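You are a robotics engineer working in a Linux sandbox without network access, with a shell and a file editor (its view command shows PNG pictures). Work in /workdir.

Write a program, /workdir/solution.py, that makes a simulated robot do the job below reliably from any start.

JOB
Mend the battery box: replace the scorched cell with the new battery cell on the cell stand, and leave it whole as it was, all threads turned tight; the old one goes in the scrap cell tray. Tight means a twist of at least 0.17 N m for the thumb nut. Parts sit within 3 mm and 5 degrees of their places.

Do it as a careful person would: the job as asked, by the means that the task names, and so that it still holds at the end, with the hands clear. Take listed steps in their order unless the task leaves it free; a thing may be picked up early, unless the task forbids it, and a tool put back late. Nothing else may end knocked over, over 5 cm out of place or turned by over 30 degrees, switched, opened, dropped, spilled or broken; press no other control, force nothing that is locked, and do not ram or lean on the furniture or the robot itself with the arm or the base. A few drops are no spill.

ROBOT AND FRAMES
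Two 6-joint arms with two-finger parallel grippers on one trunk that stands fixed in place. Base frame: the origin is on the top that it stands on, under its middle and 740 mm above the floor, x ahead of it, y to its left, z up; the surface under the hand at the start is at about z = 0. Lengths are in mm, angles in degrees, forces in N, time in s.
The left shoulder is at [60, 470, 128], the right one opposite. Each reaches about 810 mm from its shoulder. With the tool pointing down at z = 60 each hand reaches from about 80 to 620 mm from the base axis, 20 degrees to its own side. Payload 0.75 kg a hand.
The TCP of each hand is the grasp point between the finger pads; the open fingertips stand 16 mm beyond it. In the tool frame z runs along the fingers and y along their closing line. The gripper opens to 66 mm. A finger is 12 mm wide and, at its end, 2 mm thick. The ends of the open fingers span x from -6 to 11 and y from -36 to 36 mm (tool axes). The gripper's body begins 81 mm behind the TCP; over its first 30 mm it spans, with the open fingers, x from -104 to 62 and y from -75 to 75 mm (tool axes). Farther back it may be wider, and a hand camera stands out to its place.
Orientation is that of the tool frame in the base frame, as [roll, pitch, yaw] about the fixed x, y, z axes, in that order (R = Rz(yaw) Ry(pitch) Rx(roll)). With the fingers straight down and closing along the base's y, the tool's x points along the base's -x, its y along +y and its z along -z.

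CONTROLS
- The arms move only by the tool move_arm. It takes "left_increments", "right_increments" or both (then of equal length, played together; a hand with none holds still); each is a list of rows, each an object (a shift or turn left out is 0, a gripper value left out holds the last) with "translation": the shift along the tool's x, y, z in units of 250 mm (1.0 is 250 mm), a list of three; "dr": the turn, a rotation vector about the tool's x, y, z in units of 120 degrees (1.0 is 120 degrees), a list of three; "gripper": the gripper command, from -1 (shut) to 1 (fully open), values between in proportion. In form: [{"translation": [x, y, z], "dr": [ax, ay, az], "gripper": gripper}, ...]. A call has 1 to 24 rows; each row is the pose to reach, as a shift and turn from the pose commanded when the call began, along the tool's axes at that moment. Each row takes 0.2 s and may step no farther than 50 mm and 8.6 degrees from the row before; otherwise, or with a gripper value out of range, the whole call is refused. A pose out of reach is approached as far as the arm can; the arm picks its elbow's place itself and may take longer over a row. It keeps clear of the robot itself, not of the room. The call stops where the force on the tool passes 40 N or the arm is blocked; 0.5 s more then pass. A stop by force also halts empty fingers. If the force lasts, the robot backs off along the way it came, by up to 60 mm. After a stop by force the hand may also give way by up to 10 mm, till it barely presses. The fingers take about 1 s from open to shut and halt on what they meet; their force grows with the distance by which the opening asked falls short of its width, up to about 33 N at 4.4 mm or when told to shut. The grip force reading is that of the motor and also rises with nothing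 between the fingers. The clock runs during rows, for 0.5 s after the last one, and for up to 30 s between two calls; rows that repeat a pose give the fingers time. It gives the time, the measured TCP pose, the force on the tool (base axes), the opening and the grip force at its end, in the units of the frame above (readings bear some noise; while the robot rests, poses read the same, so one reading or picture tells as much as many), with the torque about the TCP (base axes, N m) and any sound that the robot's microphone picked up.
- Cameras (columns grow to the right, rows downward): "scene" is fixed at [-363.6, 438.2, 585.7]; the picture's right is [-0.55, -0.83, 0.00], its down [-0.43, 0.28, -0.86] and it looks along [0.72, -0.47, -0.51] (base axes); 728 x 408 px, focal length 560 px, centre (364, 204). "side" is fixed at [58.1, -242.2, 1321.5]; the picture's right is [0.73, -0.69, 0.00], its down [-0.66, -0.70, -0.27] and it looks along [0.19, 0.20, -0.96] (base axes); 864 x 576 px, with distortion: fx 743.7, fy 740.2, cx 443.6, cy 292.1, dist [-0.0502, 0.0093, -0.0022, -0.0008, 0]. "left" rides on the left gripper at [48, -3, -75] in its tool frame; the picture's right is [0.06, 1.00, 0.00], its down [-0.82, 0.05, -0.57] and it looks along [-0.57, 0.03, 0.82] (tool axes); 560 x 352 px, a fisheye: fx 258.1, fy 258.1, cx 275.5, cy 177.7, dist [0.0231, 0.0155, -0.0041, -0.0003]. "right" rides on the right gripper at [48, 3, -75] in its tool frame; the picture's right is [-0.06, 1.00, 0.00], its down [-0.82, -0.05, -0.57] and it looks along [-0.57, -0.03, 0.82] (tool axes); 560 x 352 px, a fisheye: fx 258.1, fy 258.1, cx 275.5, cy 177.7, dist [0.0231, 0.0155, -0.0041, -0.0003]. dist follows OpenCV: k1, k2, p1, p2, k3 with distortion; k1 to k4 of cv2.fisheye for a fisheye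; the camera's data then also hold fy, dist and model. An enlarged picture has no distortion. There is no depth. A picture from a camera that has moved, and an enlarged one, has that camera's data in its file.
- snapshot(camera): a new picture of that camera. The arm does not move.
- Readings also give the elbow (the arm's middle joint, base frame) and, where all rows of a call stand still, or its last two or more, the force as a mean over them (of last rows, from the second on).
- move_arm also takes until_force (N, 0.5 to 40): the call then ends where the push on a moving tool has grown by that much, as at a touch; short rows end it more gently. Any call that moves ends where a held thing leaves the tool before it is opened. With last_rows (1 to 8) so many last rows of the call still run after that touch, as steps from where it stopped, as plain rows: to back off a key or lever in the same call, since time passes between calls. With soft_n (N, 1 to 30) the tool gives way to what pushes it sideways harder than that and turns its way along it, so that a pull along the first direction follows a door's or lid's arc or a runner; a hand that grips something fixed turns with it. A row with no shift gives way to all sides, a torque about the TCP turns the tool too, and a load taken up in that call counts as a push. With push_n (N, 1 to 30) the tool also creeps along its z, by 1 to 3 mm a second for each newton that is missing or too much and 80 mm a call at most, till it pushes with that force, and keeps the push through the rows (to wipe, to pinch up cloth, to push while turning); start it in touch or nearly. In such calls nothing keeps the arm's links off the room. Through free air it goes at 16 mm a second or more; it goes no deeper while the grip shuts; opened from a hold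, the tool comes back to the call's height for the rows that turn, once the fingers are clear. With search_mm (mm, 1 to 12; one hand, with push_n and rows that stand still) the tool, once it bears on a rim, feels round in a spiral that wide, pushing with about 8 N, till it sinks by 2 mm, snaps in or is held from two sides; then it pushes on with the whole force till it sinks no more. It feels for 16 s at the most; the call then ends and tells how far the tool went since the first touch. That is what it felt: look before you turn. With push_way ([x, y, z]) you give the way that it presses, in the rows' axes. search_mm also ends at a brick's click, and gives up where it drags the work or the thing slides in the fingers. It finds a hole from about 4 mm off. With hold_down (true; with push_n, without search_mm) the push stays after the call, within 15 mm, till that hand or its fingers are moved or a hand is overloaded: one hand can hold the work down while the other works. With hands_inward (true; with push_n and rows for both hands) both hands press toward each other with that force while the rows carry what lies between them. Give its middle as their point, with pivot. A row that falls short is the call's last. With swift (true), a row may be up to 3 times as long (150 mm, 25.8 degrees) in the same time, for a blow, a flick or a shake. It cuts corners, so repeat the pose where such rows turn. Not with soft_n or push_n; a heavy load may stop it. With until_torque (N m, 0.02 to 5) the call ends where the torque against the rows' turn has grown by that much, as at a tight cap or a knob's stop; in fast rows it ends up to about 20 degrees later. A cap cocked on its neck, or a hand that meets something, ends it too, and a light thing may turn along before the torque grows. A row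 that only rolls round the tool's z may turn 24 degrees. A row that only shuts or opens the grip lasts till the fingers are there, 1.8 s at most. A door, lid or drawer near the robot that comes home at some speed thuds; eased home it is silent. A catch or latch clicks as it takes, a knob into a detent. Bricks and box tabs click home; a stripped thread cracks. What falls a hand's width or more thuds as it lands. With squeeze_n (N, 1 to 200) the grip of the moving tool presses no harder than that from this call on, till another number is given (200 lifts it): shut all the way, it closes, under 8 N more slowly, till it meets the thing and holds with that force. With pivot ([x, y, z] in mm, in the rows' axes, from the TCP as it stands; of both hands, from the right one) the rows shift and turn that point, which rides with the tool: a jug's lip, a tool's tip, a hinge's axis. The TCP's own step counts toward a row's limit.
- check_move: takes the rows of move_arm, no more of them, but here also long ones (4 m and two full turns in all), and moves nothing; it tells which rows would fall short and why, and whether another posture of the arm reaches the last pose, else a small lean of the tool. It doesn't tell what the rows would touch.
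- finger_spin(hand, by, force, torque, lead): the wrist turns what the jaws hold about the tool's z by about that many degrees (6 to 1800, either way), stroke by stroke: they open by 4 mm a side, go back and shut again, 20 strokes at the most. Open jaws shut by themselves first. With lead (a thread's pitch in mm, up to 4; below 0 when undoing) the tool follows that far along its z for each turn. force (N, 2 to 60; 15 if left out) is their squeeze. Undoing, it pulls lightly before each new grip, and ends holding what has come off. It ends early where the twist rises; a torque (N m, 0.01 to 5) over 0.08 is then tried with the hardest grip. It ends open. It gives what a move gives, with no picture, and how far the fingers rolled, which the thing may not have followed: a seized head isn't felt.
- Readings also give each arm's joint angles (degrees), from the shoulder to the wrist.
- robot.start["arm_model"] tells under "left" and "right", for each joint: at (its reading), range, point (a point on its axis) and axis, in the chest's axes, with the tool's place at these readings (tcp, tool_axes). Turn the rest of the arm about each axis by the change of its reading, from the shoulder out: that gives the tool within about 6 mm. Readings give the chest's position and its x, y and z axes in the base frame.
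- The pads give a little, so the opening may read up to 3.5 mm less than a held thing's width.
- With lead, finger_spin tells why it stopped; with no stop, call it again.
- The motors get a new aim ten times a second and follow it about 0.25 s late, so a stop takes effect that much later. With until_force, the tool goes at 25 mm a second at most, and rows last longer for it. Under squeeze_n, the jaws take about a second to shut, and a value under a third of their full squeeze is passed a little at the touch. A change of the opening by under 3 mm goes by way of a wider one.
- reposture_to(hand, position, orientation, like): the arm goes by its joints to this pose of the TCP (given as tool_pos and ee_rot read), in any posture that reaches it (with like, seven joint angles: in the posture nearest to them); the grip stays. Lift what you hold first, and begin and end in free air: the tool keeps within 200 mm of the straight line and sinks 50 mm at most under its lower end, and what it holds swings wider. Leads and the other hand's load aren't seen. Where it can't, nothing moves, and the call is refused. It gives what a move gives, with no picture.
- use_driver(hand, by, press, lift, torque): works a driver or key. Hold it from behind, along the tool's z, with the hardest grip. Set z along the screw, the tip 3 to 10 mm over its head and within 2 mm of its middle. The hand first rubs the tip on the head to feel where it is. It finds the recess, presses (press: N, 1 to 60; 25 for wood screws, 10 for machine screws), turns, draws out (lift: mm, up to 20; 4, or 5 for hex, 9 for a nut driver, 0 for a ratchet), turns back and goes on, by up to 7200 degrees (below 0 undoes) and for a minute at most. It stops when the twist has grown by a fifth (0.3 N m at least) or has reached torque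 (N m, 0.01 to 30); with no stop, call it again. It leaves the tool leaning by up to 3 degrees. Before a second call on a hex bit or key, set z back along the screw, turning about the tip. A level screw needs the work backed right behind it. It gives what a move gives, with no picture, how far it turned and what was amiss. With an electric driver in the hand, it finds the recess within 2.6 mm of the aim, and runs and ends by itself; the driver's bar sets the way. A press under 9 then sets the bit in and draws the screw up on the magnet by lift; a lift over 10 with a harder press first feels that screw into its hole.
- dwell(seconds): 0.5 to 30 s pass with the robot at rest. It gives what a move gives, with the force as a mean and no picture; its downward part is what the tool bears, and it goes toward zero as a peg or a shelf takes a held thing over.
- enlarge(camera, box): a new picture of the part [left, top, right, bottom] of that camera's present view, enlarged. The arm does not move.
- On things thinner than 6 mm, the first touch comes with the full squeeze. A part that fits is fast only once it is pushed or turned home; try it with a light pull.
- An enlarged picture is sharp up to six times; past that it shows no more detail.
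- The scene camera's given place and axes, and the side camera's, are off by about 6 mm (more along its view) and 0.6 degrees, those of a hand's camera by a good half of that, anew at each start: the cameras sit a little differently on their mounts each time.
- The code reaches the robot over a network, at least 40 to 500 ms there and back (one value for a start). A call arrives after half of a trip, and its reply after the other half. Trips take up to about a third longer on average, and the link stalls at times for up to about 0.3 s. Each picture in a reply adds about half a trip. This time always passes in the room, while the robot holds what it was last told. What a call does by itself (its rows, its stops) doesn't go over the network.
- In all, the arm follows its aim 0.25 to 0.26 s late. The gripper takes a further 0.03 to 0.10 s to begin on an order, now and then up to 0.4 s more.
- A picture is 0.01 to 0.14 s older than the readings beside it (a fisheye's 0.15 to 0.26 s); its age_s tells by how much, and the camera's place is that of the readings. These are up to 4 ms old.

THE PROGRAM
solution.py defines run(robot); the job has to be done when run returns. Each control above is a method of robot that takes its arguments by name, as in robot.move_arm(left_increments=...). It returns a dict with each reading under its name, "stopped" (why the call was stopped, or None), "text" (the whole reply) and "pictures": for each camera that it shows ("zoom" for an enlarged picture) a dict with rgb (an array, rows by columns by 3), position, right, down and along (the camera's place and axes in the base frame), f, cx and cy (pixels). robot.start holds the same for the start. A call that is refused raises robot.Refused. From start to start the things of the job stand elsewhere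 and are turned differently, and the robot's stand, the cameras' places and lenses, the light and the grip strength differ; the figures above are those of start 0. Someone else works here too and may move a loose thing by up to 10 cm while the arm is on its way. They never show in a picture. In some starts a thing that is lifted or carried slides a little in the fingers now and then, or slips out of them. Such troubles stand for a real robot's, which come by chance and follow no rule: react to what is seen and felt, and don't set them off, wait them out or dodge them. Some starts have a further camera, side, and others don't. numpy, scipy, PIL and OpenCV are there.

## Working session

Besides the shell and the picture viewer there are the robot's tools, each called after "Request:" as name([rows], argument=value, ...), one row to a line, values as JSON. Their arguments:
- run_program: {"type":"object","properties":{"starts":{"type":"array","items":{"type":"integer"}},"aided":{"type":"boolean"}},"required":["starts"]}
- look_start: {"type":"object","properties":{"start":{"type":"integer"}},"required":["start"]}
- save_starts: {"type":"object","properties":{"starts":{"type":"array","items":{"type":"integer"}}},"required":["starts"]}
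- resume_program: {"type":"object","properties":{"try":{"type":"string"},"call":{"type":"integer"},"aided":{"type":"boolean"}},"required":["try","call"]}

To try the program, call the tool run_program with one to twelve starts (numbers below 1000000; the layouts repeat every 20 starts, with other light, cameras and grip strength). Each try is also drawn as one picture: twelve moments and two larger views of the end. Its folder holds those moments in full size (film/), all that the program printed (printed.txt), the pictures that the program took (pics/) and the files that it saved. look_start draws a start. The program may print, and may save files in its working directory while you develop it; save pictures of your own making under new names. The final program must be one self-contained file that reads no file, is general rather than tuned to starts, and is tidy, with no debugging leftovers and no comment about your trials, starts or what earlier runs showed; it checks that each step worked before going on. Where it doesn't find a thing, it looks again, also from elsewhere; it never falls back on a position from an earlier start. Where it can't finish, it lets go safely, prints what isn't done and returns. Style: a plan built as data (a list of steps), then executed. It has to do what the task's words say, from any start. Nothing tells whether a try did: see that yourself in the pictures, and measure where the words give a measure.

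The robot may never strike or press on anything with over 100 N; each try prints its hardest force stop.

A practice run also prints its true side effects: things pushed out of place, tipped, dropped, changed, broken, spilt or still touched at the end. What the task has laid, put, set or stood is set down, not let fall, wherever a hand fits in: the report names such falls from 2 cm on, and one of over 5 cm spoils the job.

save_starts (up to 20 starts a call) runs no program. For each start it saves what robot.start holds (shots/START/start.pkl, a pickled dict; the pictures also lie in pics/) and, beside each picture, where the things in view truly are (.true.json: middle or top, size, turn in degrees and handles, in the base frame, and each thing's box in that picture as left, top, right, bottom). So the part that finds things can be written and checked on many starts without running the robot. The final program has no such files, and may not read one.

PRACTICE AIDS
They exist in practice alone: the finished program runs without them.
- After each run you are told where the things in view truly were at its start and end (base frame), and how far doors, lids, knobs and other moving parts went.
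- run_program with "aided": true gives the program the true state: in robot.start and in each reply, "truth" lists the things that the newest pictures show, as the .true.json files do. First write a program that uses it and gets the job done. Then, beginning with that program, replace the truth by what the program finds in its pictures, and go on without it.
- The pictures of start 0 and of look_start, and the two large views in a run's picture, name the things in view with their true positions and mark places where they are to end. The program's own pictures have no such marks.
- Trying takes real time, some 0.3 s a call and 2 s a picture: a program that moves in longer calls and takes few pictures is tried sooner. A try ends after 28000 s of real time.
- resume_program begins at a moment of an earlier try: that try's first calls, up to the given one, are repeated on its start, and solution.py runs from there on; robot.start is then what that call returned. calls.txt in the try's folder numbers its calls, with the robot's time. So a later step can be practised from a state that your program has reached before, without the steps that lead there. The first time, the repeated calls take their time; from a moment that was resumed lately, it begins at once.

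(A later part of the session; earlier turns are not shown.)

```bash
cd /workdir/dev; cat src/50_arm.py src/60_bench.py
```

```text
# ---------------------------------------------------------------- the arms

SHOULDER, UPPER_ARM, FOREARM, HAND = np.array([60.0, 470.0, 128.0]), 306.0, 300.0, 200.0
ELBOW_CRANK = 11.31
DEAD_BAND = np.array([0.27, 0.65, 0.38, 0.12, 0.12, 0.40])     # what friction holds each joint back by
FINGERTIPS = np.array([3.5, 0.0, 16.0])                        # their middle, in the tool frame
# An arm's unknown errors: joint zeros, sag, joint gains, the stand, the camera's mount, local play.
ARM_SIGMA = np.r_[1.2, 2, 2, 3, 3, 3, [0.8] * 3, [0.8] * 6, 10, 10, 2, 0.3, 0.3, 1.2,
                  [3] * 3, [0.35] * 3, 0.07, 0.09, 0.09, 0.12, 0.12, 0.12]
ZEROS, SAG, GAINS, STAND, MOUNT, PLAY = (slice(a, b) for a, b in ((0, 6), (6, 9), (9, 15), (15, 21), (21, 27), (27, 33)))


def finger_edges(opening):
    w = opening / 2 - 0.1
    return [Line(np.multiply(a, (1, s, 1)), np.multiply(b, (1, s, 1))) for s in (-1, 1) for a, b in (
        ((8.5, w, 16), (-1.45, w, 16)),
        ((-1.45, w, 16), (-14.5, w + 3.67, -20)),
        ((8.5, w + 1.9, 16), (12.4, w + 11.04, -4)))]


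def finger_hulls(opening):
    w = opening / 2
    hull = np.array([(8.5, w, 16), (-1.5, w, 16), (8.5, w + 1.9, 16), (-14.5, w + 3.4, -20), (-30, w + 3.4, -62),
                     (17, w + 22, -27), (17, w + 45, -30), (0, w + 45, -62), (15, w + 3.4, -66)])
    return [hull, hull * (1, -1, 1)]


def hand_bulk(opening):
    """Points all over the underside of the hand, in the tool frame: fingers, camera, rail, bracket and wrist."""
    fingers = np.vstack(finger_hulls(opening))
    return np.vstack([fingers, (fingers + np.roll(fingers, 3, 0)) / 2, lattice((35, 65), (-20, 20), [-62]),
                      lattice(np.linspace(-38, 38, 4), np.linspace(-75, 75, 7), [-81]),
                      lattice(np.linspace(-118, -58, 4), (-25, 0, 25), [-81]),
                      lattice((-35, 35), (-35, 35), (-140, -190, -240))])


class Arm:
    """One arm: where its tool truly is, and moves that allow for the friction of its joints."""

    def __init__(self, robot, name, belief, readings):
        self.robot, self.name, self.belief, self.readings = robot, name, belief, readings
        self.side = 1 if name == "right" else -1
        self.shoulder = SHOULDER * (1, -self.side, 1)
        self.errors = np.zeros(len(ARM_SIGMA))
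        belief.add(self, ARM_SIGMA)
        self.q = self.joints()
        self.lens = robot.start["pictures"][name]
        self.mount = inv(self.nominal(self.q)) @ View(self.lens).T
        self.stations = [self.from_polar(210, self.side * bearing, 0, 312) for bearing in (110, 75, 40, 5)]
        self.home, self.held = self.stations[-1], None
        self.forget_command()

    # -- kinematics

    def chain(self, q):
        """The tool's pose by the motors alone, with the joints' axes and places."""
        s = self.side
        turret = rot_z(s * q[0])
        elbow = self.shoulder + UPPER_ARM * (turret @ rot_y(q[1] + ELBOW_CRANK))[:, 2]
        forearm = turret @ rot_y(q[1] + q[2]) @ rot_z(s * q[3])
        wrist = elbow + FOREARM * forearm[:, 2]
        hand = forearm @ rot_y(q[4]) @ rot_z(s * q[5])
        axes = [s * turret[:, 2], turret[:, 1], turret[:, 1], s * forearm[:, 2], forearm[:, 1], s * hand[:, 2]]
        places = [self.shoulder, self.shoulder, elbow, wrist, wrist, wrist]
        return pose(wrist + HAND * hand[:, 2], hand), np.array(axes), np.array(places)

    def nominal(self, q):
        return self.chain(q)[0]

    def jacobian(self, q):
        T, axes, places = self.chain(q)
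        return np.vstack([RAD * np.cross(axes, T[:3, 3] - places).T, axes.T])

    def true(self, q, errors=None):
        e = self.errors if errors is None else errors
        upper, fore, hand = np.sin(RAD * np.array([q[1] + ELBOW_CRANK, q[1] + q[2], q[1] + q[2] + q[4]]))
        dq = e[ZEROS] + e[PLAY] + e[GAINS] * (q - (55, 5, 90, 0, 85, -30)) / 100
        dq[[1, 2, 4]] += e[SAG] * (upper + 0.6 * fore + 0.15 * hand, fore + 0.25 * hand, hand)
        return twist(e[STAND]) @ self.nominal(q + dq)

    def polar(self, T):
        """Distance and bearing of a tool pose from the shoulder, and its heading beyond that bearing."""
        out = T[:2, 3] - self.shoulder[:2]
        bearing = np.arctan2(out[1], out[0]) / RAD
        return norm(out), bearing, wrap(heading_of(T) - bearing)

    def from_polar(self, distance, bearing, swivel, z):
        return pointing_down((*self.shoulder[:2] + distance * rot_z(bearing)[:2, 0], z), bearing + swivel)

    def solve(self, T, q=None):
        """Joint readings at which the tool truly has the pose T; None if it is out of reach."""
        if q is None:
            _, bearing, swivel = self.polar(T @ pose((0, 0, -HAND)))
            q = [self.side * bearing, 5, 90, 0, 80, -self.side * swivel]
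        q = np.array(q, float)
        for _ in range(25):
            now = self.true(q)
            miss = np.r_[T[:3, 3] - now[:3, 3], untwist(T @ inv(now))[3:]]
            if abs(miss).max() < 0.01:
                return q if 17 < q[2] < 165 and -90 < q[1] < 68 and q[4] < 123 and abs(q[5]) < 170 else None
            J = self.jacobian(q)
            dq = np.linalg.solve(J.T @ J + 1e-4 * np.eye(6), J.T @ miss)
            q += dq * min(1, 20 / abs(dq).max())
        return None

    def joints(self):
        """The joint readings, sharpened with the finer reading of the tool's place."""
        q = np.delete(self.readings[self.name + "_joint angles"], 2).astype(float)
        J = self.jacobian(q)[:3]
        miss = self.readings[self.name + "_tool_pos"] - self.nominal(q)[:3, 3]
        return q + J.T @ np.linalg.solve(J @ J.T + 14 * np.eye(3), miss)

    @property
    def tool(self):
        return self.true(self.q)

    @property
    def opening(self):
        return self.readings[self.name + "_grip_width"]

    @property
    def push(self):
        return self.readings[self.name + "_wrist_force"][2]

    @property
    def torque(self):
        """The wrist's torque in the sense that tightens a nut, with the joint's friction in it."""
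        return self.readings[self.name + "_moment"][2]

    def eye(self, errors=None):
        """The camera's pose in the tool frame."""
        return self.mount @ twist((self.errors if errors is None else errors)[MOUNT])

    def nudge(self, dx):
        self.errors += dx

    # -- motion

    def forget_command(self):
        self.command, self.doubt = self.q.copy(), np.ones(6)

    def call(self, control, **arguments):
        try:
            reply = getattr(self.robot, control)(**arguments)
        except self.robot.Refused as refusal:
            self.forget_command()
            raise Trouble(refusal) from None
        self.readings.update(reply)
        q = self.joints()
        keep = np.full(6, 0.96 * np.exp(-abs(q - self.q).max() / 15))
        self.errors[PLAY] *= keep
        self.belief.fade(np.arange(self.slot.start, self.slot.stop)[PLAY], keep, ARM_SIGMA[PLAY])
        self.q = q
        return reply

    def send(self, steps, openings, **options):
        """One call of rows, each a twist from the commanded pose; openings maps rows to jaw openings."""
        rows = [{"translation": list(np.round(s[:3] / 250, 6)), "dr": list(np.round(s[3:] / 120, 6))} for s in steps]
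        for i, opening in openings.items():
            if opening is not None:
                rows[i]["gripper"] = float(np.clip(opening / 33 - 1, -1, 1))
        reply = self.call("move_arm", **{self.name + "_increments": rows}, **options)
        stopped = reply["stopped"] or "".join(line for line in reply["text"].splitlines() if "out of reach" in line)
        if stopped:
            self.forget_command()
        if self.held and self.opening < self.held.kind.width - 6:
            raise Slip(self.held)
        return stopped

    def play(self, commands, opening=None):
        """Sends joint commands, one a row."""
        for first in range(0, len(commands), 24):
            batch, here = commands[first:first + 24], inv(self.nominal(self.command))
            self.command = batch[-1].copy()
            stopped = self.send([untwist(here @ self.nominal(c)) for c in batch], {0: opening})
            if stopped:
                raise Trouble(stopped)

    def move(self, *waypoints, pace=35.0, **options):
        """Takes the tool along straight lines through true poses, pace mm a row."""
        path, T = [self.q], self.tool
        for goal in waypoints:
            gap = untwist(inv(T) @ goal)
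            n = int(np.ceil(max(norm(gap[:3]) / pace, norm(gap[3:]) / 6.5, 1e-6)))
            for i in range(1, n + 1):
                path.append(self.solve(between(T, goal, i / n), path[-1]))
                if path[-1] is None:
                    raise Trouble(f"the {self.name} hand does not reach {np.round(goal[:3, 3])}")
            T = goal
        self.follow(path, **options)

    def follow(self, path, opening=None, touching=False):
        """Leads each joint by its dead band and, in free air, learns from where it comes to rest."""
        last = path[-1] - path[-2]
        if abs(last).max() > 1.5:
            path = path[:-1] + [path[-1] - share * last for share in (0.3, 0.08, 0)]
        moved = abs(path[-1] - path[0]) > 0.06
        commands = [b + DEAD_BAND * np.sign(b - a) * (moved | (abs(b - a) > 0.06)) for a, b in zip(path, path[1:])]
        self.doubt = np.minimum(self.doubt + 0.004 + 2e-4 * norm(path[-1] - path[0]) ** 2, 1)
        self.play(commands, opening)
        if not touching:
            gain = moved * self.doubt / (self.doubt + 0.02)
            self.command += gain * np.clip(self.q - path[-1], -1.0, 1.0)
            self.doubt *= 1 - gain

    def grip(self, opening):
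        self.play([self.command] * 2, opening)

    def sink(self, depth):
        self.play([self.command + np.linalg.solve(self.jacobian(self.q), (0, 0, -depth, 0, 0, 0))])

    def relax(self):
        self.play([self.q] * 2)

    def roll(self, angle, pace=23.5, lead=0.0, jaws=(None, None), **options):
        """Turns the hand about its fingers, following a thread's lead; jaws are the openings before and after."""
        n = int(abs(angle) / pace) + 1
        shares = np.r_[[0] * (jaws[0] is not None), np.arange(1, n + 1) / n, 1, 1]
        screw = np.array([0, 0, lead * angle / 360, 0, 0, angle])
        self.command += np.linalg.solve(self.jacobian(self.q), np.r_[screw[2] * self.nominal(self.q)[:3, 2], 0, 0, 0])
        self.command[5] += self.side * angle
        stopped = self.send(np.outer(shares, screw), {0: jaws[0], -1: jaws[1]}, **options)
        if stopped and "torque" not in stopped and "left the tool" not in stopped:
            raise Trouble(stopped)
        return "torque" in stopped

    # -- the hand's camera

    def snapshot(self):
        self.call("dwell", seconds=0.5)
        return self.aligned(self.robot.snapshot(camera=self.name)["pictures"][self.name])

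    def aligned(self, picture):
        """The picture as a view from where the camera truly is, without the fingers."""
        view = View(picture)
        view.T = self.tool @ self.eye()
        for hull in finger_hulls(self.opening):
            view.cover(apply(inv(self.eye()), hull))
        return view

    def picture(self, points, margin=1.2):
        """An enlarged picture that holds these points of the tool frame, as far as the camera sees them."""
        X = apply(inv(self.eye()), points)
        slopes = np.clip(X[:, :2] / np.maximum(X[:, 2:], 1.0), (-1.3, -0.9), (1.3, 0.9))
        middle, half = (slopes.max(0) + slopes.min(0)) / 2, np.maximum(margin * np.ptp(slopes, axis=0) / 2, 0.2)
        corners = middle + half * np.array([[-1, -1], [-1, 1], [1, -1], [1, 1]])
        angle = np.arctan(norm(corners))
        angle *= np.polyval([*self.lens["dist"][::-1], 1], angle ** 2)
        u, v = ((self.lens["cx"], self.lens["cy"]) + self.lens["f"] * corners * (angle / norm(corners))[:, None]).T
        h, w = self.lens["rgb"].shape[:2]
        box = np.clip([u[:2].max(), v[::2].max(), u[2:].min(), v[1::2].min()], [0, 0, 40, 40], [w - 40, h - 40, w, h])
        self.call("dwell", seconds=0.5)
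        return self.aligned(self.robot.enlarge(camera=self.name, box=[int(round(b)) for b in box])["pictures"]["zoom"])


# ---------------------------------------------------------------- the bench: where things are

# How far a thing may have shifted between two looks, as a rule and at worst (its own axes; mm, degrees).
DRIFT = {"fixed": ([0] * 6, [0] * 6),
         "carrier": ([0.6, 0.6, 0, 0, 0.2, 0.3], [2, 2, 0, 0, 0.3, 1]),
         "box": ([0.6, 0.6, 0.2, 0.15, 0.3, 0.3], [2.5, 2.5, 5, 2, 2, 2]),
         "hand": ([0.2, 0.7, 0.8, 1, 0.4, 0.4], [0.3, 3, 7, 7, 1, 1]),
         "table": ([1.5, 1.5, 0, 0, 0, 1], [9, 9, 0.5, 0.5, 0.5, 7])}
DRIFT["tray"] = DRIFT["table"]
RISES = {"hand": np.arange(-12, 5, 2.0)}       # heights to which it may have slid
PERCH_TILTS = (0, 0), (-7, 0), (7, 0), (0, -9), (0, 9)      # of a part that has dropped onto the rods
EDGE_DOUBT = 0.12       # how far light and blur shift a part's outline


class Thing:
    """A part with its pose T: in the tool frame while a hand holds it, else in the base frame."""

    def __init__(self, name, kind, belief, seat=None):
        self.name, self.kind, self.seat = name, kind, seat
        self.T, self.place, self.holder = None, None, None
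        self.awry = False       # held so that it has to be set down and gripped anew before it can go in
        self.misses = 0         # tries made in vain where it is now
        belief.add(self, np.zeros(6))

    @property
    def world(self):
        return self.holder.tool @ self.T if self.holder else self.T

    @property
    def entry(self):
        """How far above its seat it meets the rods or the rim of its pocket."""
        if self.kind.upright in (NEW_CELL, OLD_CELL):
            return POCKET_TOP - self.seat[2, 3]
        return ROD_TOP - (HOOD_TOP - 3 if self.kind is HOOD else self.seat[2, 3])

    def nudge(self, dx):
        if self.place:
            self.T = self.T @ twist(dx)

    def spread(self, sigma):
        """A covariance for its pose, from sigmas about its grip if it is held, else along its axes set level."""
        level = pose(R=self.T[:3, :3].T @ rot_z(yaw_of(self.T)))
        A = adjoint(pose(apply(inv(self.T), FINGERTIPS)) if self.holder else level) * sigma
        return A @ A.T


class Bench:
    """Both arms, the things, and the ways of seeing them."""

    def __init__(self, robot):
        self.robot, self.belief, self.relief = robot, Belief(), Relief()
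        readings = dict(robot.start)
        self.arms = [Arm(robot, name, self.belief, readings) for name in ("right", "left")]
        self.things = {name: Thing(name, kind, self.belief, seat) for name, kind, seat in INVENTORY}
        self.nest, self.carrier = self.things["nest"], self.things["carrier"]
        self.overviews = []

    def note(self, thing, place, T=None, sigma=np.zeros(6), holder=None):
        """Takes it that the thing is at a new place; at None, it has to be looked for."""
        if thing.holder:
            thing.T, thing.holder.held, thing.awry = thing.world, None, False
        thing.misses *= place == thing.place
        thing.place, thing.holder, thing.T = place, holder, thing.T if T is None else T
        if holder:
            holder.held = thing
        self.belief.reset(thing, thing.spread(sigma))

    def seat_of(self, thing):
        return self.carrier.T @ thing.seat

    def standing(self, margin, but=()):
        things = [t for t in self.things.values() if t.place and not t.holder and t not in but]
        return self.relief.furnished(things, margin)

    def route(self, arm, goal, opening=None):
        bulk = hand_bulk(max(arm.opening, opening or 0))
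        if arm.held:
            bulk = np.vstack([bulk, apply(arm.held.T, arm.held.kind.bulk())])
        return route(arm, goal, bulk, self.standing(0))

    def travel(self, arm, goal, opening=None):
        opening = None if arm.held else opening
        _, way = self.route(arm, goal, opening)
        if way[0][2, 3] > arm.tool[2, 3] + 4:
            arm.move(way[0], pace=20)
        arm.move(*way[1:], pace=17 if arm.held else 35, opening=opening)
        if way[-1][2, 3] > goal[2, 3] + 1:
            arm.move(goal, pace=20)

    # -- measuring

    def sighting(self, arm, T, holder=None):
        """The pose T in the arm's camera, and how that depends on the arms' errors."""
        def seen(errors):
            camera = arm.true(arm.q, errors[arm]) @ arm.eye(errors[arm])
            return inv(camera) @ (holder.true(holder.q, errors[holder]) @ T if holder else T)

        errors = {a: a.errors for a in self.arms}
        Z, H = seen(errors), np.zeros((6, len(self.belief.cov)))
        for a in {arm, holder or arm}:
            nudges = 0.01 * np.eye(len(ARM_SIGMA))
            H[:, a.slot] = np.transpose([100 * untwist(inv(Z) @ seen({**errors, a: a.errors + d})) for d in nudges])
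        return Z, H

    def screens(self, view, but):
        return [(t.kind.shapes, inv(view.T) @ t.world) for t in self.things.values() if t.place and t is not but]

    def measure(self, arm, thing, view):
        """Looks for the thing about where it should be; what is seen corrects its pose and the arm's errors."""
        view.T = arm.tool @ arm.eye()
        Z, H = self.sighting(arm, thing.T, thing.holder)
        H[:, thing.slot] = np.eye(6)
        screens, drifts = self.screens(view, thing), [*map(thing.spread, DRIFT.get(thing.name, DRIFT[thing.place]))]
        near = far = Fit(view, thing.kind.shapes, Z, H @ self.belief.cov @ H.T + drifts[0], screens)
        if near.support < 0.81:
            far = Fit(view, thing.kind.shapes, Z, H @ self.belief.cov @ H.T + drifts[1], screens, rises=RISES.get(thing.place, ()))
        sunk = thing.place == "box" and thing.T[2, 3] + far.shift[2] < min(thing.seat[2, 3], HOOD_TOP) - 1.5
        shifted = not sunk and min(far.support * min(far.count / (near.count + 1), 1), 0.88) > near.support + 0.07
        fit = far if shifted else near
        strayed = thing.place == "table" and not thing.kind.round and (shifted or fit.endwise < 0.38)
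        if strayed or fit.support < (0.6 if thing.kind.width else 0.5):
            return False
        self.belief.loosen(thing, drifts[int(shifted)])
        self.belief.absorb(H, fit, EDGE_DOUBT / thing.kind.half[0])
        return True

    def look(self, arm, *things, margin=1.25):
        """Measures the things in one picture; tells whether the last one was seen."""
        points = np.vstack([apply(inv(arm.tool) @ t.world, t.kind.bulk(8, 40)) for t in things])
        view = arm.picture(points, margin)
        return [self.measure(arm, thing, view) for thing in things][-1]

    def expect(self, arm, thing):
        """Looks at a thing that no hand holds; if it isn't there, it counts as lost."""
        if not self.look(arm, *[self.nest] * (thing.place == "box"), thing):
            thing.misses += 1
            if thing.place != "box" or thing.misses > 1 and thing is not self.carrier:
                self.note(thing, None)
            raise Trouble(f"the {thing.name} is not seen where it should be")

    def sight_fingers(self, arm):
        """Finds how the camera sits on the hand."""
        for opening in (30, 60):
            arm.grip(opening)
            edges = finger_edges(arm.opening)
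            view = arm.picture(outline(edges, None, 5)[0], 1.4)
            view.free[:] = 1
            Z, H = self.sighting(arm, np.eye(4), arm)
            fit = Fit(view, edges, Z, H @ self.belief.cov @ H.T, step=2)
            if fit.support < 0.7:
                raise Trouble(f"the {arm.name} fingers are not seen")
            self.belief.absorb(H, fit)

    # -- searching

    def overview(self, arm):
        self.overviews.append((arm, arm.snapshot(), arm.q))

    def overview_pictures(self):
        for arm, view, q in self.overviews:
            view.T = arm.true(q) @ arm.eye()
        return [view for _, view, _ in self.overviews]

    def nearest_arm(self, T):
        return min(self.arms, key=lambda arm: arm.polar(T)[0])

    def face(self, arm, T, height, aside=0.0):
        """Brings the hand's camera to look down on a place, from as near as there is room."""
        self.use(arm)
        (distance, bearing, _), relief = arm.polar(T), self.standing(40)
        for back in range(0, 400, 20):
            goal = arm.from_polar(max(distance - height / 4 - back, 180), bearing + aside, -3 * aside, height + back / 2)
            if arm.solve(raised(goal, 20)) is not None and relief.clearance(apply(goal, hand_bulk(66))) > HEADROOM:
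                return self.travel(arm, goal, 66)

    def find(self, thing):
        """Looks for a loose thing: round its last place, then from other sides, then all over the table."""
        tried = []
        if thing.T is not None:
            last = flat(*thing.T[:2, 3], 0)
            arm = self.nearest_arm(last)
            for height, aside in ((200, 0), (240, 12), (240, -12)):
                self.face(arm, last, height, aside)
                view = arm.picture(apply(inv(arm.tool) @ last, lattice((-160, 160), (-160, 160), [0])), 1)
                if self.find_in(thing, [view], last[:2, 3], 170, tried):
                    return
        for arm in self.arms:
            for station in arm.stations[::-1]:
                self.use(arm)
                self.travel(arm, station, 66)
                if self.find_in(thing, [arm.snapshot()], *WORK_AREA, tried):
                    return
        raise Trouble(f"the {thing.name} is nowhere to be seen")

    def candidates(self, thing, views, centre, radius):
        """What in these views might be the thing, on the rods or lying any way: merit, kind and pose, the best first."""
        def rated(kind, view, T, sigma, pivot=pose()):
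            A = adjoint(pivot) * sigma
            fit = Fit(view, kind.shapes, inv(view.T) @ T, A @ A.T, self.screens(view, thing))
            merit = min(fit.support, fit.endwise + 0.25) * (0.5 + 0.5 * min(fit.likeness(kind) / 0.85, 1))
            return merit * (fit.count > 30) - 0.04 * (tilt_of(T) > 3), kind, view.T @ fit.T

        found = []
        if thing.seat is not None and abs(self.seat_of(thing)[:2, 3] - centre).max() < radius:
            kind, top = thing.kind.upright, pose((0, 0, thing.kind.upright.height))
            for view, z, tilt in product(views, np.arange(0, thing.entry + 4, 6), PERCH_TILTS):
                T = self.seat_of(thing) @ top @ twist((0, 0, z, *tilt, 0)) @ inv(top)
                found.append(rated(kind, view, T, [2, 2, 3, 3, 4, 2], top))
        others = [t for t in self.things.values() if t.place in ("table", "fixed", "box") and t.kind is not TRAY]
        taken = Relief(self.relief.heights * (self.relief.heights > 20) * (thing.T is not None)).furnished(others, 0)
        for view, other in product(views, others):
            X = apply(inv(view.T) @ other.T, other.kind.bulk(-3, 200))
            if X[:, 2].min() > 10:
                view.cover(X)
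        for kind in thing.kind.lies:
            for rest in kind.rests():
                sigma = [4, 5, 6, 4, 8, 5] if rest[2, 3] else [3 + kind.half[0] / 10] * 2 + [3, 1, 1, 5 + 100 / kind.half[1]]
                hits = [(*hit, view) for view in views for hit in search(kind, view, centre, radius, rest, taken)]
                hits.sort(key=lambda hit: -hit[0])
                fits = [rated(kind, view, T, sigma) for _, T, view in hits[:6 + len(views)]]
                found += [fit for fit in fits if np.mean(taken.at(apply(fit[2], kind.bulk())) > 0) < 0.75]
        return sorted(found, key=lambda f: -f[0])

    def find_in(self, thing, views, centre, radius, tried):
        """Takes a close look at the likeliest few places in these views that have not been tried yet."""
        limit = len(tried) + 3
        for merit, kind, T in self.candidates(thing, views, centre, radius):
            if merit > 0.3 and len(tried) < limit and all(norm(T[:2, 3] - place) > 25 for place in tried):
                tried.append(T[:2, 3])
                if self.identify(thing, kind, T):
                    return True
        return False

    def identify(self, thing, kind, T):
        """Notes the thing if it is seen about T from near by."""
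        arm, last = self.nearest_arm(T), thing.T
        for aside in (0, 10, -10):
            self.face(arm, T, 70 + kind.height + kind.half[1], aside)
            view = arm.picture(apply(inv(arm.tool) @ T, kind.bulk(35, 200)), 1)
            merit, kind, T = next(iter(self.candidates(thing, [view], T[:2, 3], 28)), (0, kind, T))
            if not 0.5 < merit < 0.7:
                break
        if merit < 0.7:
            return False
        thing.kind = kind
        if last is not None and T[:3, 0] @ last[:3, 0] < 0 and kind is kind.upright:
            T = T @ flat(0, 0, 180)
        if thing.seat is not None and norm(apply(inv(self.seat_of(thing)) @ T, (0, 0, kind.height))[:2]) < 12:
            self.note(thing, "box", T, DRIFT["box"][1])
        elif tilt_of(T) > 6 or view.probe("green", apply(inv(view.T) @ T, kind.ring(9)))[1].mean() < 0.2:
            self.note(thing, "table", T, [4, 4, 3, 3, 3, 4])
        else:
            self.note(thing, "table", flat(*T[:2, 3], yaw_of(T)), [4, 4, 0.1, 0.1, 0.1, 4])
        if not self.look(arm, thing):
            self.note(thing, None, last)
        return bool(thing.place)

    def use(self, arm):
        """Takes the other hand out of this one's way."""
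        for other in self.arms:
            if other is not arm and norm(other.tool[:3, 3] - other.home[:3, 3]) > 60:
                self.travel(other, other.home)
```

```bash
cd /workdir/dev; cat src/10_geometry.py src/30_parts.py; cat t35.py t22.py t34.py; cat debug.py
```

```text
from collections import namedtuple
from functools import cached_property
from itertools import product

import cv2
import numpy as np
from scipy.spatial.transform import Rotation

RAD = np.pi / 180


class Trouble(Exception):
    """A step did not work out."""


class Slip(Trouble):
    def __init__(self, thing):
        super().__init__(f"the {thing.name} has slipped out of the fingers")
        self.thing = thing


# ---------------------------------------------------------------- geometry (mm, degrees)

def pose(p=(0, 0, 0), R=np.eye(3)):
    T = np.eye(4)
    T[:3, :3], T[:3, 3] = R, p
    return T


def inv(T):
    return pose(-T[:3, :3].T @ T[:3, 3], T[:3, :3].T)


def apply(T, X):
    return np.asarray(X, float) @ T[:3, :3].T + T[:3, 3]


def rot(w):
    return cv2.Rodrigues(RAD * np.array(w, float))[0]


def rot_y(a):
    c, s = np.cos(a * RAD), np.sin(a * RAD)
    return np.array([[c, 0, s], [0, 1, 0], [-s, 0, c]])


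def rot_z(a):
    c, s = np.cos(a * RAD), np.sin(a * RAD)
    return np.array([[c, -s, 0], [s, c, 0], [0, 0, 1]])


def twist(x):
    return pose(x[:3], rot(x[3:]))


def untwist(T):
    return np.r_[T[:3, 3], Rotation.from_matrix(T[:3, :3]).as_rotvec(degrees=True)]


def adjoint(T):
    """Carries a small twist from the frame T into the frame that T is given in."""
    A = np.zeros((6, 6))
    A[:3, :3] = A[3:, 3:] = T[:3, :3]
    A[:3, 3:] = RAD * np.cross(T[:3, 3], T[:3, :3].T).T
    return A


def between(A, B, t):
    turn = untwist(inv(A) @ B)[3:]
    return pose(A[:3, 3] + t * (B[:3, 3] - A[:3, 3]), A[:3, :3] @ rot(t * turn))


def raised(T, dz):
    return pose((0, 0, dz)) @ T


def at_height(T, z):
    return raised(T, z - T[2, 3])


def flat(x, y, yaw, z=0.0):
    return pose((x, y, z), rot_z(yaw))


def yaw_of(T):
    return np.arctan2(T[1, 0], T[0, 0]) / RAD


def tilt_of(T):
    return np.arccos(np.clip(T[2, 2], -1, 1)) / RAD


def wrap(a, period=360):
    return (a + period / 2) % period - period / 2


def pointing_down(p, heading, lean=0.0):
    """Tool pose whose camera faces the heading; the fingers lean that way by lean."""
    return pose(p, rot_z(heading) @ rot_y(180 - lean))


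def heading_of(T):
    return np.arctan2(-T[0, 1], T[1, 1]) / RAD


def norm(x):
    return np.linalg.norm(x, axis=-1)


# ---------------------------------------------------------------- the parts
# A part's frame lies under its middle, with y along it. Heights in the box count from the table.

ROD_Y, ROD_TOP, POCKET_TOP, HOOD_TOP, TRAY_FLOOR = 66.0, 111.0, 24.0, 101.0, 3.0
POCKETS = [pose((0, 23.0 * i, 12.0)) for i in range(-2, 3)]
THREAD_TURNS, THREAD_PITCH = 6.0, 1.0


class Kind:
    """How a part looks and is gripped: across x, with the fingertips within slack of the height grip."""

    def __init__(self, shapes, size, colour, spots, width=0.0, grip=0.0, slack=2.2, leeway=0.0, ground=("green",)):
        self.shapes, self.colour, self.width, self.grip, self.slack = shapes, colour, width, grip, slack
        self.half, self.height = np.array(size[:2]) / 2, size[2]
        self.round, self.gape, self.least_gape = size[0] == size[1], width + 20, width + 10
        self.period = 20 if self.round else 180      # a turn that leaves it as it is
        self.spots = np.array(spots, float)          # points that show its colour from any side
        self.leeway = leeway                         # how far from its middle it can be gripped
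        self.ground = ground                         # the colours of what it may stand on
        self.lean, self.upright, self.frame, self.lies = 0.0, self, np.eye(4), [self]

    def may_tip(self, angle, marks=(), colour=None, spots=None, lean=0.0, **grip):
        """Adds the way in which it lies with its top tipped toward y. A hand that grips it with a lean can right it."""
        corners = apply(pose(R=rot((-angle, 0, 0))), self.bulk())
        frame = pose((0, -corners[:, 1].mean(), -corners[:, 2].min()), rot((-angle, 0, 0)))
        tipped = Kind([Turned(shape, frame) for shape in [*self.shapes, *marks]], np.ptp(corners, axis=0).round(1),
                      colour or self.colour, apply(frame, self.spots if spots is None else spots), self.width, **grip)
        tipped.lean, tipped.upright, tipped.frame, tipped.lies = lean, self, frame, self.lies
        tipped.period *= 2 if lean else 1
        self.lies.append(tipped)

    def rests(self):
        """How it may rest: flat or, if it is a long plate, with an end or a side on something."""
        tilts = [(0, 0)] + [(9, 0), (20, 0), (0, 20)] * int(self.half[1] > 5 * self.height and self is self.upright)
        return [pose((0, 0, self.half[::-1] @ np.sin(RAD * np.array(t))), rot((*t, 0))) for t in tilts]

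    def skews(self):
        """Changes to the plain grip for where room is short: along the part, leaning, from its other end."""
        ways = lattice((0, -25, 25), range(0, 360, 360 if self.round else self.period), (0, -1, 1))
        return [pose((0, y * self.leeway, self.grip), rot_z(turn) @ rot((lean, 0, 0))) @ pose((0, 0, -self.grip))
                for lean, turn, y in ways[1:] if self.leeway or not (lean or y)]

    def ring(self, margin):
        """Points on the table round its foot."""
        shape = Round(self.half[0] + margin, 0) if self.round else Block(*self.half + margin, 0)
        return outline([shape], np.zeros(3), 16)[0]

    def bulk(self, margin=0.0, step=12):
        """Points all over its bottom and its top."""
        xs, ys = (np.linspace(-h, h, 2 + int(2 * h / step)) for h in self.half + margin)
        return lattice(xs, ys, (0, self.height))


def lattice(*axes):
    return np.stack(np.meshgrid(*axes, indexing="ij"), -1).reshape(-1, len(axes)).astype(float)


def rod_holes(r, z):
    return [Round(r, z, y=y) for y in (-ROD_Y, ROD_Y)]


def knob(y=0.0, z=0.0):
    return [Round(11.93, z + 4.2, z + 15.2, y=y), Round(7, z, z + 4.2, y=y), Round(3.3, z + 15.2, y=y)]


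NEST = Kind([Block(37.6, 104.4, 0, 8), Screen(26.5, 84.5, 8, 17.5), Block(22.2, 80.2, 17.5)], (75, 209, 18), None, [])
CARRIER = Kind([Block(20, 78, 8, POCKET_TOP)] + [Round(3, POCKET_TOP, ROD_TOP - 0.8, y=y) for y in (-ROD_Y, ROD_Y)],
               (40, 156, ROD_TOP), None, [])
BOX = Kind(NEST.shapes + [Block(20, 78, 8, POCKET_TOP), Block(20, 78, POCKET_TOP, HOOD_TOP)]
           + knob(-ROD_Y, HOOD_TOP) + knob(ROD_Y, HOOD_TOP), (75, 209, 117), "grey",
           np.r_[lattice((-30, 30), (-96, -48, 0, 48, 96), [5]), lattice((-13, 13), (-70, -35, 0, 35, 70), (50, 95))])
HOOD = Kind([Block(19.95, 78.1, 0, 77)] + rod_holes(3.95, 77), (40, 156, 77), "grey",
            lattice((-15, 15), (-72, -36, 0, 36, 72), (5, 72)), width=40, grip=60, slack=4, leeway=15)
BOARD = Kind([Block(11.87, 73.05, 0, 1.6), Block(11.13, 18.1, 1.6, 9.8)] + rod_holes(4, 1.6)
             + [Block(6.15, 4.13, 1.8, y=y) for y in (-52.15, 52.15)]
             + [Block(3.1, 4.03, 2.6, x=x, y=y) for x, y in lattice((-4.5, 4.5), (-29.2, 29.2))],
             (24, 146, 10), "not green",
             np.r_[lattice((-7, 7), (-14, 14), [5]), lattice((-4, 4), (-52, -29, 29, 52), [2])],
             width=22, grip=4.3, slack=1.8, leeway=10)
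BAR = Kind([Block(11.9, 73.1, 0.3, 7.7), Block(4.06, 56.1, 8)] + rod_holes(3.93, 7.7), (24, 146, 8), "not green",
           lattice((-8, 8), np.linspace(-68, 68, 7), [8]), width=24, grip=3.4, slack=1.3, leeway=35)
SPACER = Kind([Block(14.1, 73.2, 0, 12)] + rod_holes(3.75, 12) + [Round(4.3, 12, y=p[1, 3]) for p in POCKETS],
              (28, 146, 12), "grey", lattice((-9, 9), np.linspace(-68, 68, 7), [9]), width=28, grip=3.5, leeway=35)
NUT = Kind(knob(), (24, 24, 15.2), "grey", lattice((-5, 5), (-5, 5), (7, 13)), width=24, grip=3.5)
CELL_BODY = [Round(9.1, 1.1, 64.2), Round(3.77, 65)]
NEW_CELL = Kind(CELL_BODY + [Round(8.08, 64.95), Round(9.1, 57.3)], (18, 18, 65), "purple",
                lattice((-3, 3), (-3, 3), (4, 14, 24)), width=18, grip=45, slack=3, ground=("green", "blue"))
OLD_CELL = Kind(CELL_BODY, (18, 18, 65), "not green", lattice((-3, 3), (-3, 3), (6, 32, 58)),
                width=18, grip=45, slack=3, ground=("green", "red"))
TRAY = Kind([Line(a, b) for s in (-1, 1) for rim in (0, 6.3) for a, b in (
    lattice([s * (59 - rim)], (-62, 62), [30]), lattice((-42, 42), [s * (79 - rim)], [30]))],
    (118, 158, 30), "red", lattice((-48, -16, 16, 48), (-68, -34, 0, 34, 68), [28]))

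NUT.may_tip(90, colour="not green", lean=-38, grip=8)
NUT.may_tip(180, [Round(3.3, 0)], "not green", lean=-35, grip=5.5, slack=1.8)
NEW_CELL.may_tip(90, spots=lattice((-3, 3), [-3], (2, 4, 6, 20, 36, 52)), lean=-30, grip=5, slack=1.8)
OLD_CELL.may_tip(90, grip=3, slack=1.8)
BAR.may_tip(180, [Round(3.4, 0.3, y=p[1, 3]) for p in POCKETS])
SPACER.may_tip(180, rod_holes(3.75, 0) + [Round(9.8, 0, y=p[1, 3]) for p in POCKETS])

# Each thing with its seat on the carrier; a nut's is where its thread takes.
INVENTORY = [
    ("box", BOX, None), ("nest", NEST, None), ("carrier", CARRIER, pose()), ("tray", TRAY, None),
    ("new cell", NEW_CELL, None), ("scorched cell", OLD_CELL, None),
    ("spacer", SPACER, pose((0, 0, 68))), ("bar", BAR, pose((0, 0, 80))), ("board", BOARD, pose((0, 0, 88))),
    ("hood", HOOD, pose((0, 0, POCKET_TOP))),
    ("left nut", NUT, pose((0, ROD_Y, HOOD_TOP + THREAD_TURNS * THREAD_PITCH))),
    ("right nut", NUT, pose((0, -ROD_Y, HOOD_TOP + THREAD_TURNS * THREAD_PITCH))),
] + [(f"cell {i}", OLD_CELL, pocket) for i, pocket in enumerate(POCKETS)]


# relief maps at a step: t35.py run starts title
from load import *
from mos import mosaic
import sys
ims=[]
for st in sys.argv[2].split(','):
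    S=pickle.load(open(run_dir(sys.argv[1],st)+'/states.pkl','rb'));S=S.get(sys.argv[3],S['end'])
    H=S['standing'];im=cv2.applyColorMap(np.uint8(np.clip(H/280*255,0,255)),cv2.COLORMAP_TURBO);im[H==0]=255;im=cv2.resize(im,None,fx=5,fy=5,interpolation=0)
    for y in(-470,470):
        for r in(210,560): cv2.circle(im,(int((y+755)/2),int(365/2)),r//2,(255,0,255),1)
    ims.append(im[::-1,::-1].copy())
mosaic(ims,2,700,labels=sys.argv[2].split(','))
from load import *
from mos import mosaic
ims=[];lab=[]
class Th: pass
def relief_of(run,st):
    P=pics_of(run,st);V=[view_of(e) for e in P[2:] if e['cam'].get('model')=='fisheye'][:16]
    S=pickle.load(open(run_dir(run,st)+'/states.pkl','rb'));s=S.get('take off the left thumb nut',S['end'])
    known=[]
    for n in('box','tray','new cell'):
        t=Th();t.kind=KINDS[n];t.world=s['things'][n][0];known.append(t)
    return Relief.carved(V,known),V
def draw(H):
    im=cv2.applyColorMap(np.uint8(np.clip(H/280*255,0,255)),cv2.COLORMAP_TURBO);im[H==0]=255
    im[::10]//=4;im[::10]*=3;im[:,5::10]//=4;im[:,5::10]*=3
    return cv2.resize(im[100:0:-1,140:9:-1],None,fx=4,fy=4,interpolation=0)
def ortho(V):
    l=lattice(np.arange(705,-295,-2.5),np.arange(655,-655,-2.5),[0]);acc=[]
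    for v in V:
        X=apply(inv(v.T),l);uv=v.pixels(X);ok=(v.shows(uv)&(X[:,2]>5)).reshape(400,524);c=View.sample(v.rgb,uv.reshape(400,524,2)).astype(np.float32);c[~ok]=np.nan;acc.append(c)
    return np.uint8(np.nan_to_num(np.nanmedian(acc,0)))[:,:,::-1].copy()
if __name__=='__main__':
  import warnings;warnings.simplefilter('ignore')
  for run,st in((18,5),(18,8),(17,7),(18,2),(18,10),(17,18)):
    r,V=relief_of(run,st);ims.append(draw(r.heights));lab.append(st)
    if st in(5,8,7): ims.append(ortho(V));lab.append(st)
  mosaic(ims,3,524,labels=lab)
# offline candidates for logged pictures: t34.py run start "state title" thing idx,idx
from load import *
import sys,time
def bench_at(run,start,title):
    S=pickle.load(open(run_dir(run,start)+'/states.pkl','rb'))[title];b=Bench(FakeRobot(int(start)%20));b.relief=Relief(S['relief'])
    for n,(T,place,holder,seat) in S['things'].items(): t=b.things[n];t.T,t.place,t.seat=T,None if holder else place,seat
    return b
if __name__=='__main__':
    run,start,title,name,idx=sys.argv[1:6];b=bench_at(run,start,title);P=pics_of(run,start);t=b.things[name];t.place=None
    for i in map(int,idx.split(',')):
        v=view_of(P[i]);v.free[:]=1;a=b.arms[0]
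        for h in finger_hulls(66): v.cover(apply(inv(a.eye()),h))
        t0=time.time();r=b.candidates(t,[v],t.T[:2,3],170)
        print(start,i,'%.1fs'%(time.time()-t0),[(round(float(m),2),T[:3,3].round().tolist(),round(yaw_of(T)),round(tilt_of(T))) for m,k,T in r[:2]+[x for x in r if x[2][2,3]<15][:1]])


# ======== development wrapper ========
import pickle, time, traceback, sys
np.set_printoptions(precision=1, suppress=True, linewidth=200)
_LOG=[];_PICS=[];_B={};_depth=[0]
def _t(): return _B['b'].arms[0].readings['t'] if 'b' in _B else 0
def _log(*a):
    _LOG.append('%6.1f c%-4d'%(_t(),_B.get('calls',0))+'  '*_depth[0]+' '.join(str(x) for x in a))
_TN={'hood':'battery hood','board':'board','bar':'bar','spacer':'spacer','new cell':'battery cell','scorched cell':'scorched','left nut':'nut','right nut':'nut','carrier':'carrier','tray':'tray','box':'battery hood'}
def _truth(th):
    c=apply(th.world,(0,0,th.kind.height/2+4*(th.name=='carrier')));L=[t for t in _B.get('truth') or [] if _TN.get(th.name,'?') in t['name'] and 'centre' in t]
    if not L: return ''
    t=min(L,key=lambda t:norm(c-t['centre']))
    if th.name=='box': _B['off']=np.r_[(c-t['centre'])[:2],0]
    return 'TRUE %s tilt %s yaw %s d %s'%(np.array(t['centre']),t.get('tilt'),t.get('yaw'),c-_B.get('off',0)-t['centre'])
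class _Robot:
    def __init__(s,r): s._r=r;s.start=r.start;s.Refused=r.Refused
    def __getattr__(s,n):
        def f(**k):
            r=getattr(s._r,n)(**k);_B['calls']=_B.get('calls',0)+1
            if r.get('pictures'): _B['truth']=r.get('truth')
            ex=[l for l in r['text'].split('\n') if any(w in l.lower() for w in('sound','thud','crack','click','heard'))]
            ex+=[l for l in r['text'].split('\n') if 'out of reach' in l]
            if r.get('t',0)>globals().get('T_CAP',2700): raise SystemError('cap')
            if ex or r.get('stopped'): _log('!!',n,r.get('stopped'),ex)
            return r
        return f
_vi=View.__init__
def _view_init(s,p):
    _vi(s,p);s.n=len(_PICS);_PICS.append(dict(jpg=cv2.imencode('.jpg',s.rgb[:,:,::-1],[1,92])[1],fits=[],tag='',cam={k:v for k,v in p.items() if k!='rgb'},view=s))
    if len(_PICS)>1: _close(_PICS[-2])
def _close(e):
    v=e.pop('view',None)
    if v is not None: e['free']=cv2.imencode('.png',v.free)[1];e['T']=v.T
View.__init__=_view_init
_fi=Fit.__init__;_F=[]
def _fit_init(s,view,*a,**k):
    _fi(s,view,*a,**k);_F.append(s);del _F[:-4]
Fit.__init__=_fit_init
_ab=Belief.absorb
def _absorb(s,H,fit,*a): _B['fit']=fit;_ab(s,H,fit,*a)
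Belief.absorb=_absorb
_me=Bench.measure
def _measure(s,arm,th,view,*a,**k):
    _F.clear();_B['fit']=None;r=_me(s,arm,th,view,*a,**k);e=_PICS[view.n];e['tag']+=' '+th.name+('' if r else '!')
    f=_B['fit'] or max(_F,key=lambda f:f.support)
    e['fits'].append(view.pixels(apply(f.T,f.visible(f.T)[0])).astype(np.float16))
    e.setdefault('cases',[]).append(dict(name=th.name,place=th.place,start=f.start,covs=[x.cov for x in _F],screens=[(t.name,inv(view.T)@t.world) for t in s.things.values() if t.place and t is not th],ok=r))
    _log('p%d'%view.n,arm.name[0],th.name,th.place,'ok' if r else 'FAIL','/'.join('%.2f'%x.support for x in _F),'n%d'%f.count,f.shift,'at',th.world[:3,3],'tilt %.1f'%tilt_of(th.world),('in %s'%th.T[:3,3] if th.holder else ''),_truth(th))
    return r
Bench.measure=_measure
_mv=Arm.move
def _move(s,*w,**k):
    try: _mv(s,*w,**k)
    finally: _log('mv',s.name[0],w[-1][:3,3],'h%.0f'%heading_of(w[-1]),'err',s.tool[:3,3]-w[-1][:3,3],'F%.1f'%s.push,'o%.1f'%s.opening,('top %.0f'%max(x[2,3] for x in w) if len(w)>1 else ''),'T' if k.get('touching') else '')
Arm.move=_move
_ro=Arm.roll
def _roll(s,angle,*a,**k):
    r=_ro(s,angle,*a,**k);_log('roll %.0f q6 %.0f'%(angle,s.q[5]),s.tool[:3,3],'M%.2f F%.1f o%.1f g%.0f'%(s.torque,s.push,s.opening,s.readings[s.name+'_finger_force']));return r
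Arm.roll=_roll
def _trace(f,name):
    def g(*a,**k):
        _log('>',name,*[x.name for x in a if hasattr(x,'name')]);_depth[0]+=1
        try: return f(*a,**k)
        except Trouble as e:
            if not hasattr(e,'seen'): e.seen=1;_log('TROUBLE',e)
            raise
        finally: _depth[0]-=1
    return g
for _n in 'straddle take_hold let_go draw_out set_down rock pick_up insert sight_rods unscrew run_down twist_tight press sits'.split():
    if _n in globals(): globals()[_n]=_trace(globals()[_n],_n)
for _n in ("find","find_in","identify"): setattr(Bench,_n,_trace(getattr(Bench,_n),_n))
_st=straddle
def straddle(b,a,t,g):
    if t.place!='box': h=apply(t.T@g,hand_bulk(t.kind.least_gape));_log('hold',untwist(inv(plain_grip(a,t.kind))@g),'overlap %.0f'%np.maximum(b.standing(0,[t]).at(h)-h[:,2],0).sum())
    return _st(b,a,t,g)
_ca=Bench.candidates
def _cand(s,th,*a):
    r=_ca(s,th,*a);_log('cands',[(round(float(m),2),th.kind.lies.index(k),T[:3,3].round().tolist(),round(yaw_of(T)),round(tilt_of(T))) for m,k,T in r[:3]]);return r
Bench.candidates=_cand
_print=print;_P=[]
def print(*a):
    if a not in _P: _print(*[str(x)[:130] for x in a])
    _P.append(a)
_at=attempt;_STATES={}
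def _state(b):
    return dict(calls=_B.get('calls',0),cov=b.belief.cov.copy(),relief=b.relief.heights.copy(),arms=[(a.errors.copy(),a.mount,a.command.copy()) for a in b.arms],off=_B.get('off',0),
        things={n:(t.T,t.place,t.holder and t.holder.name,t.seat) for n,t in b.things.items()},standing=b.standing(0).heights)
def attempt(b,title,*a):
    _B['b']=b;_STATES[title]=_state(b);_log('==',title,'cpu %.0f'%time.process_time());r=_at(b,title,*a);_save()
    if title==globals().get('STOP_AFTER'): raise SystemError('stop')
    return r
def _save():
    open('log.txt','w').write('\n'.join(_LOG)+'\n')
_run=run
def run(robot):
    try: _run(_Robot(robot))
    except SystemError: pass
    except Exception: _log(traceback.format_exc());print(traceback.format_exc()[-120:])
    finally:
        _STATES['end']=_state(_B['b']);_save()
        for e in _PICS:_close(e)
        pickle.dump(_PICS,open('pics.pkl','wb'));pickle.dump(_STATES,open('states.pkl','wb'));print('t',_t(),'calls',_B['calls'],'pics',len(_PICS))
```

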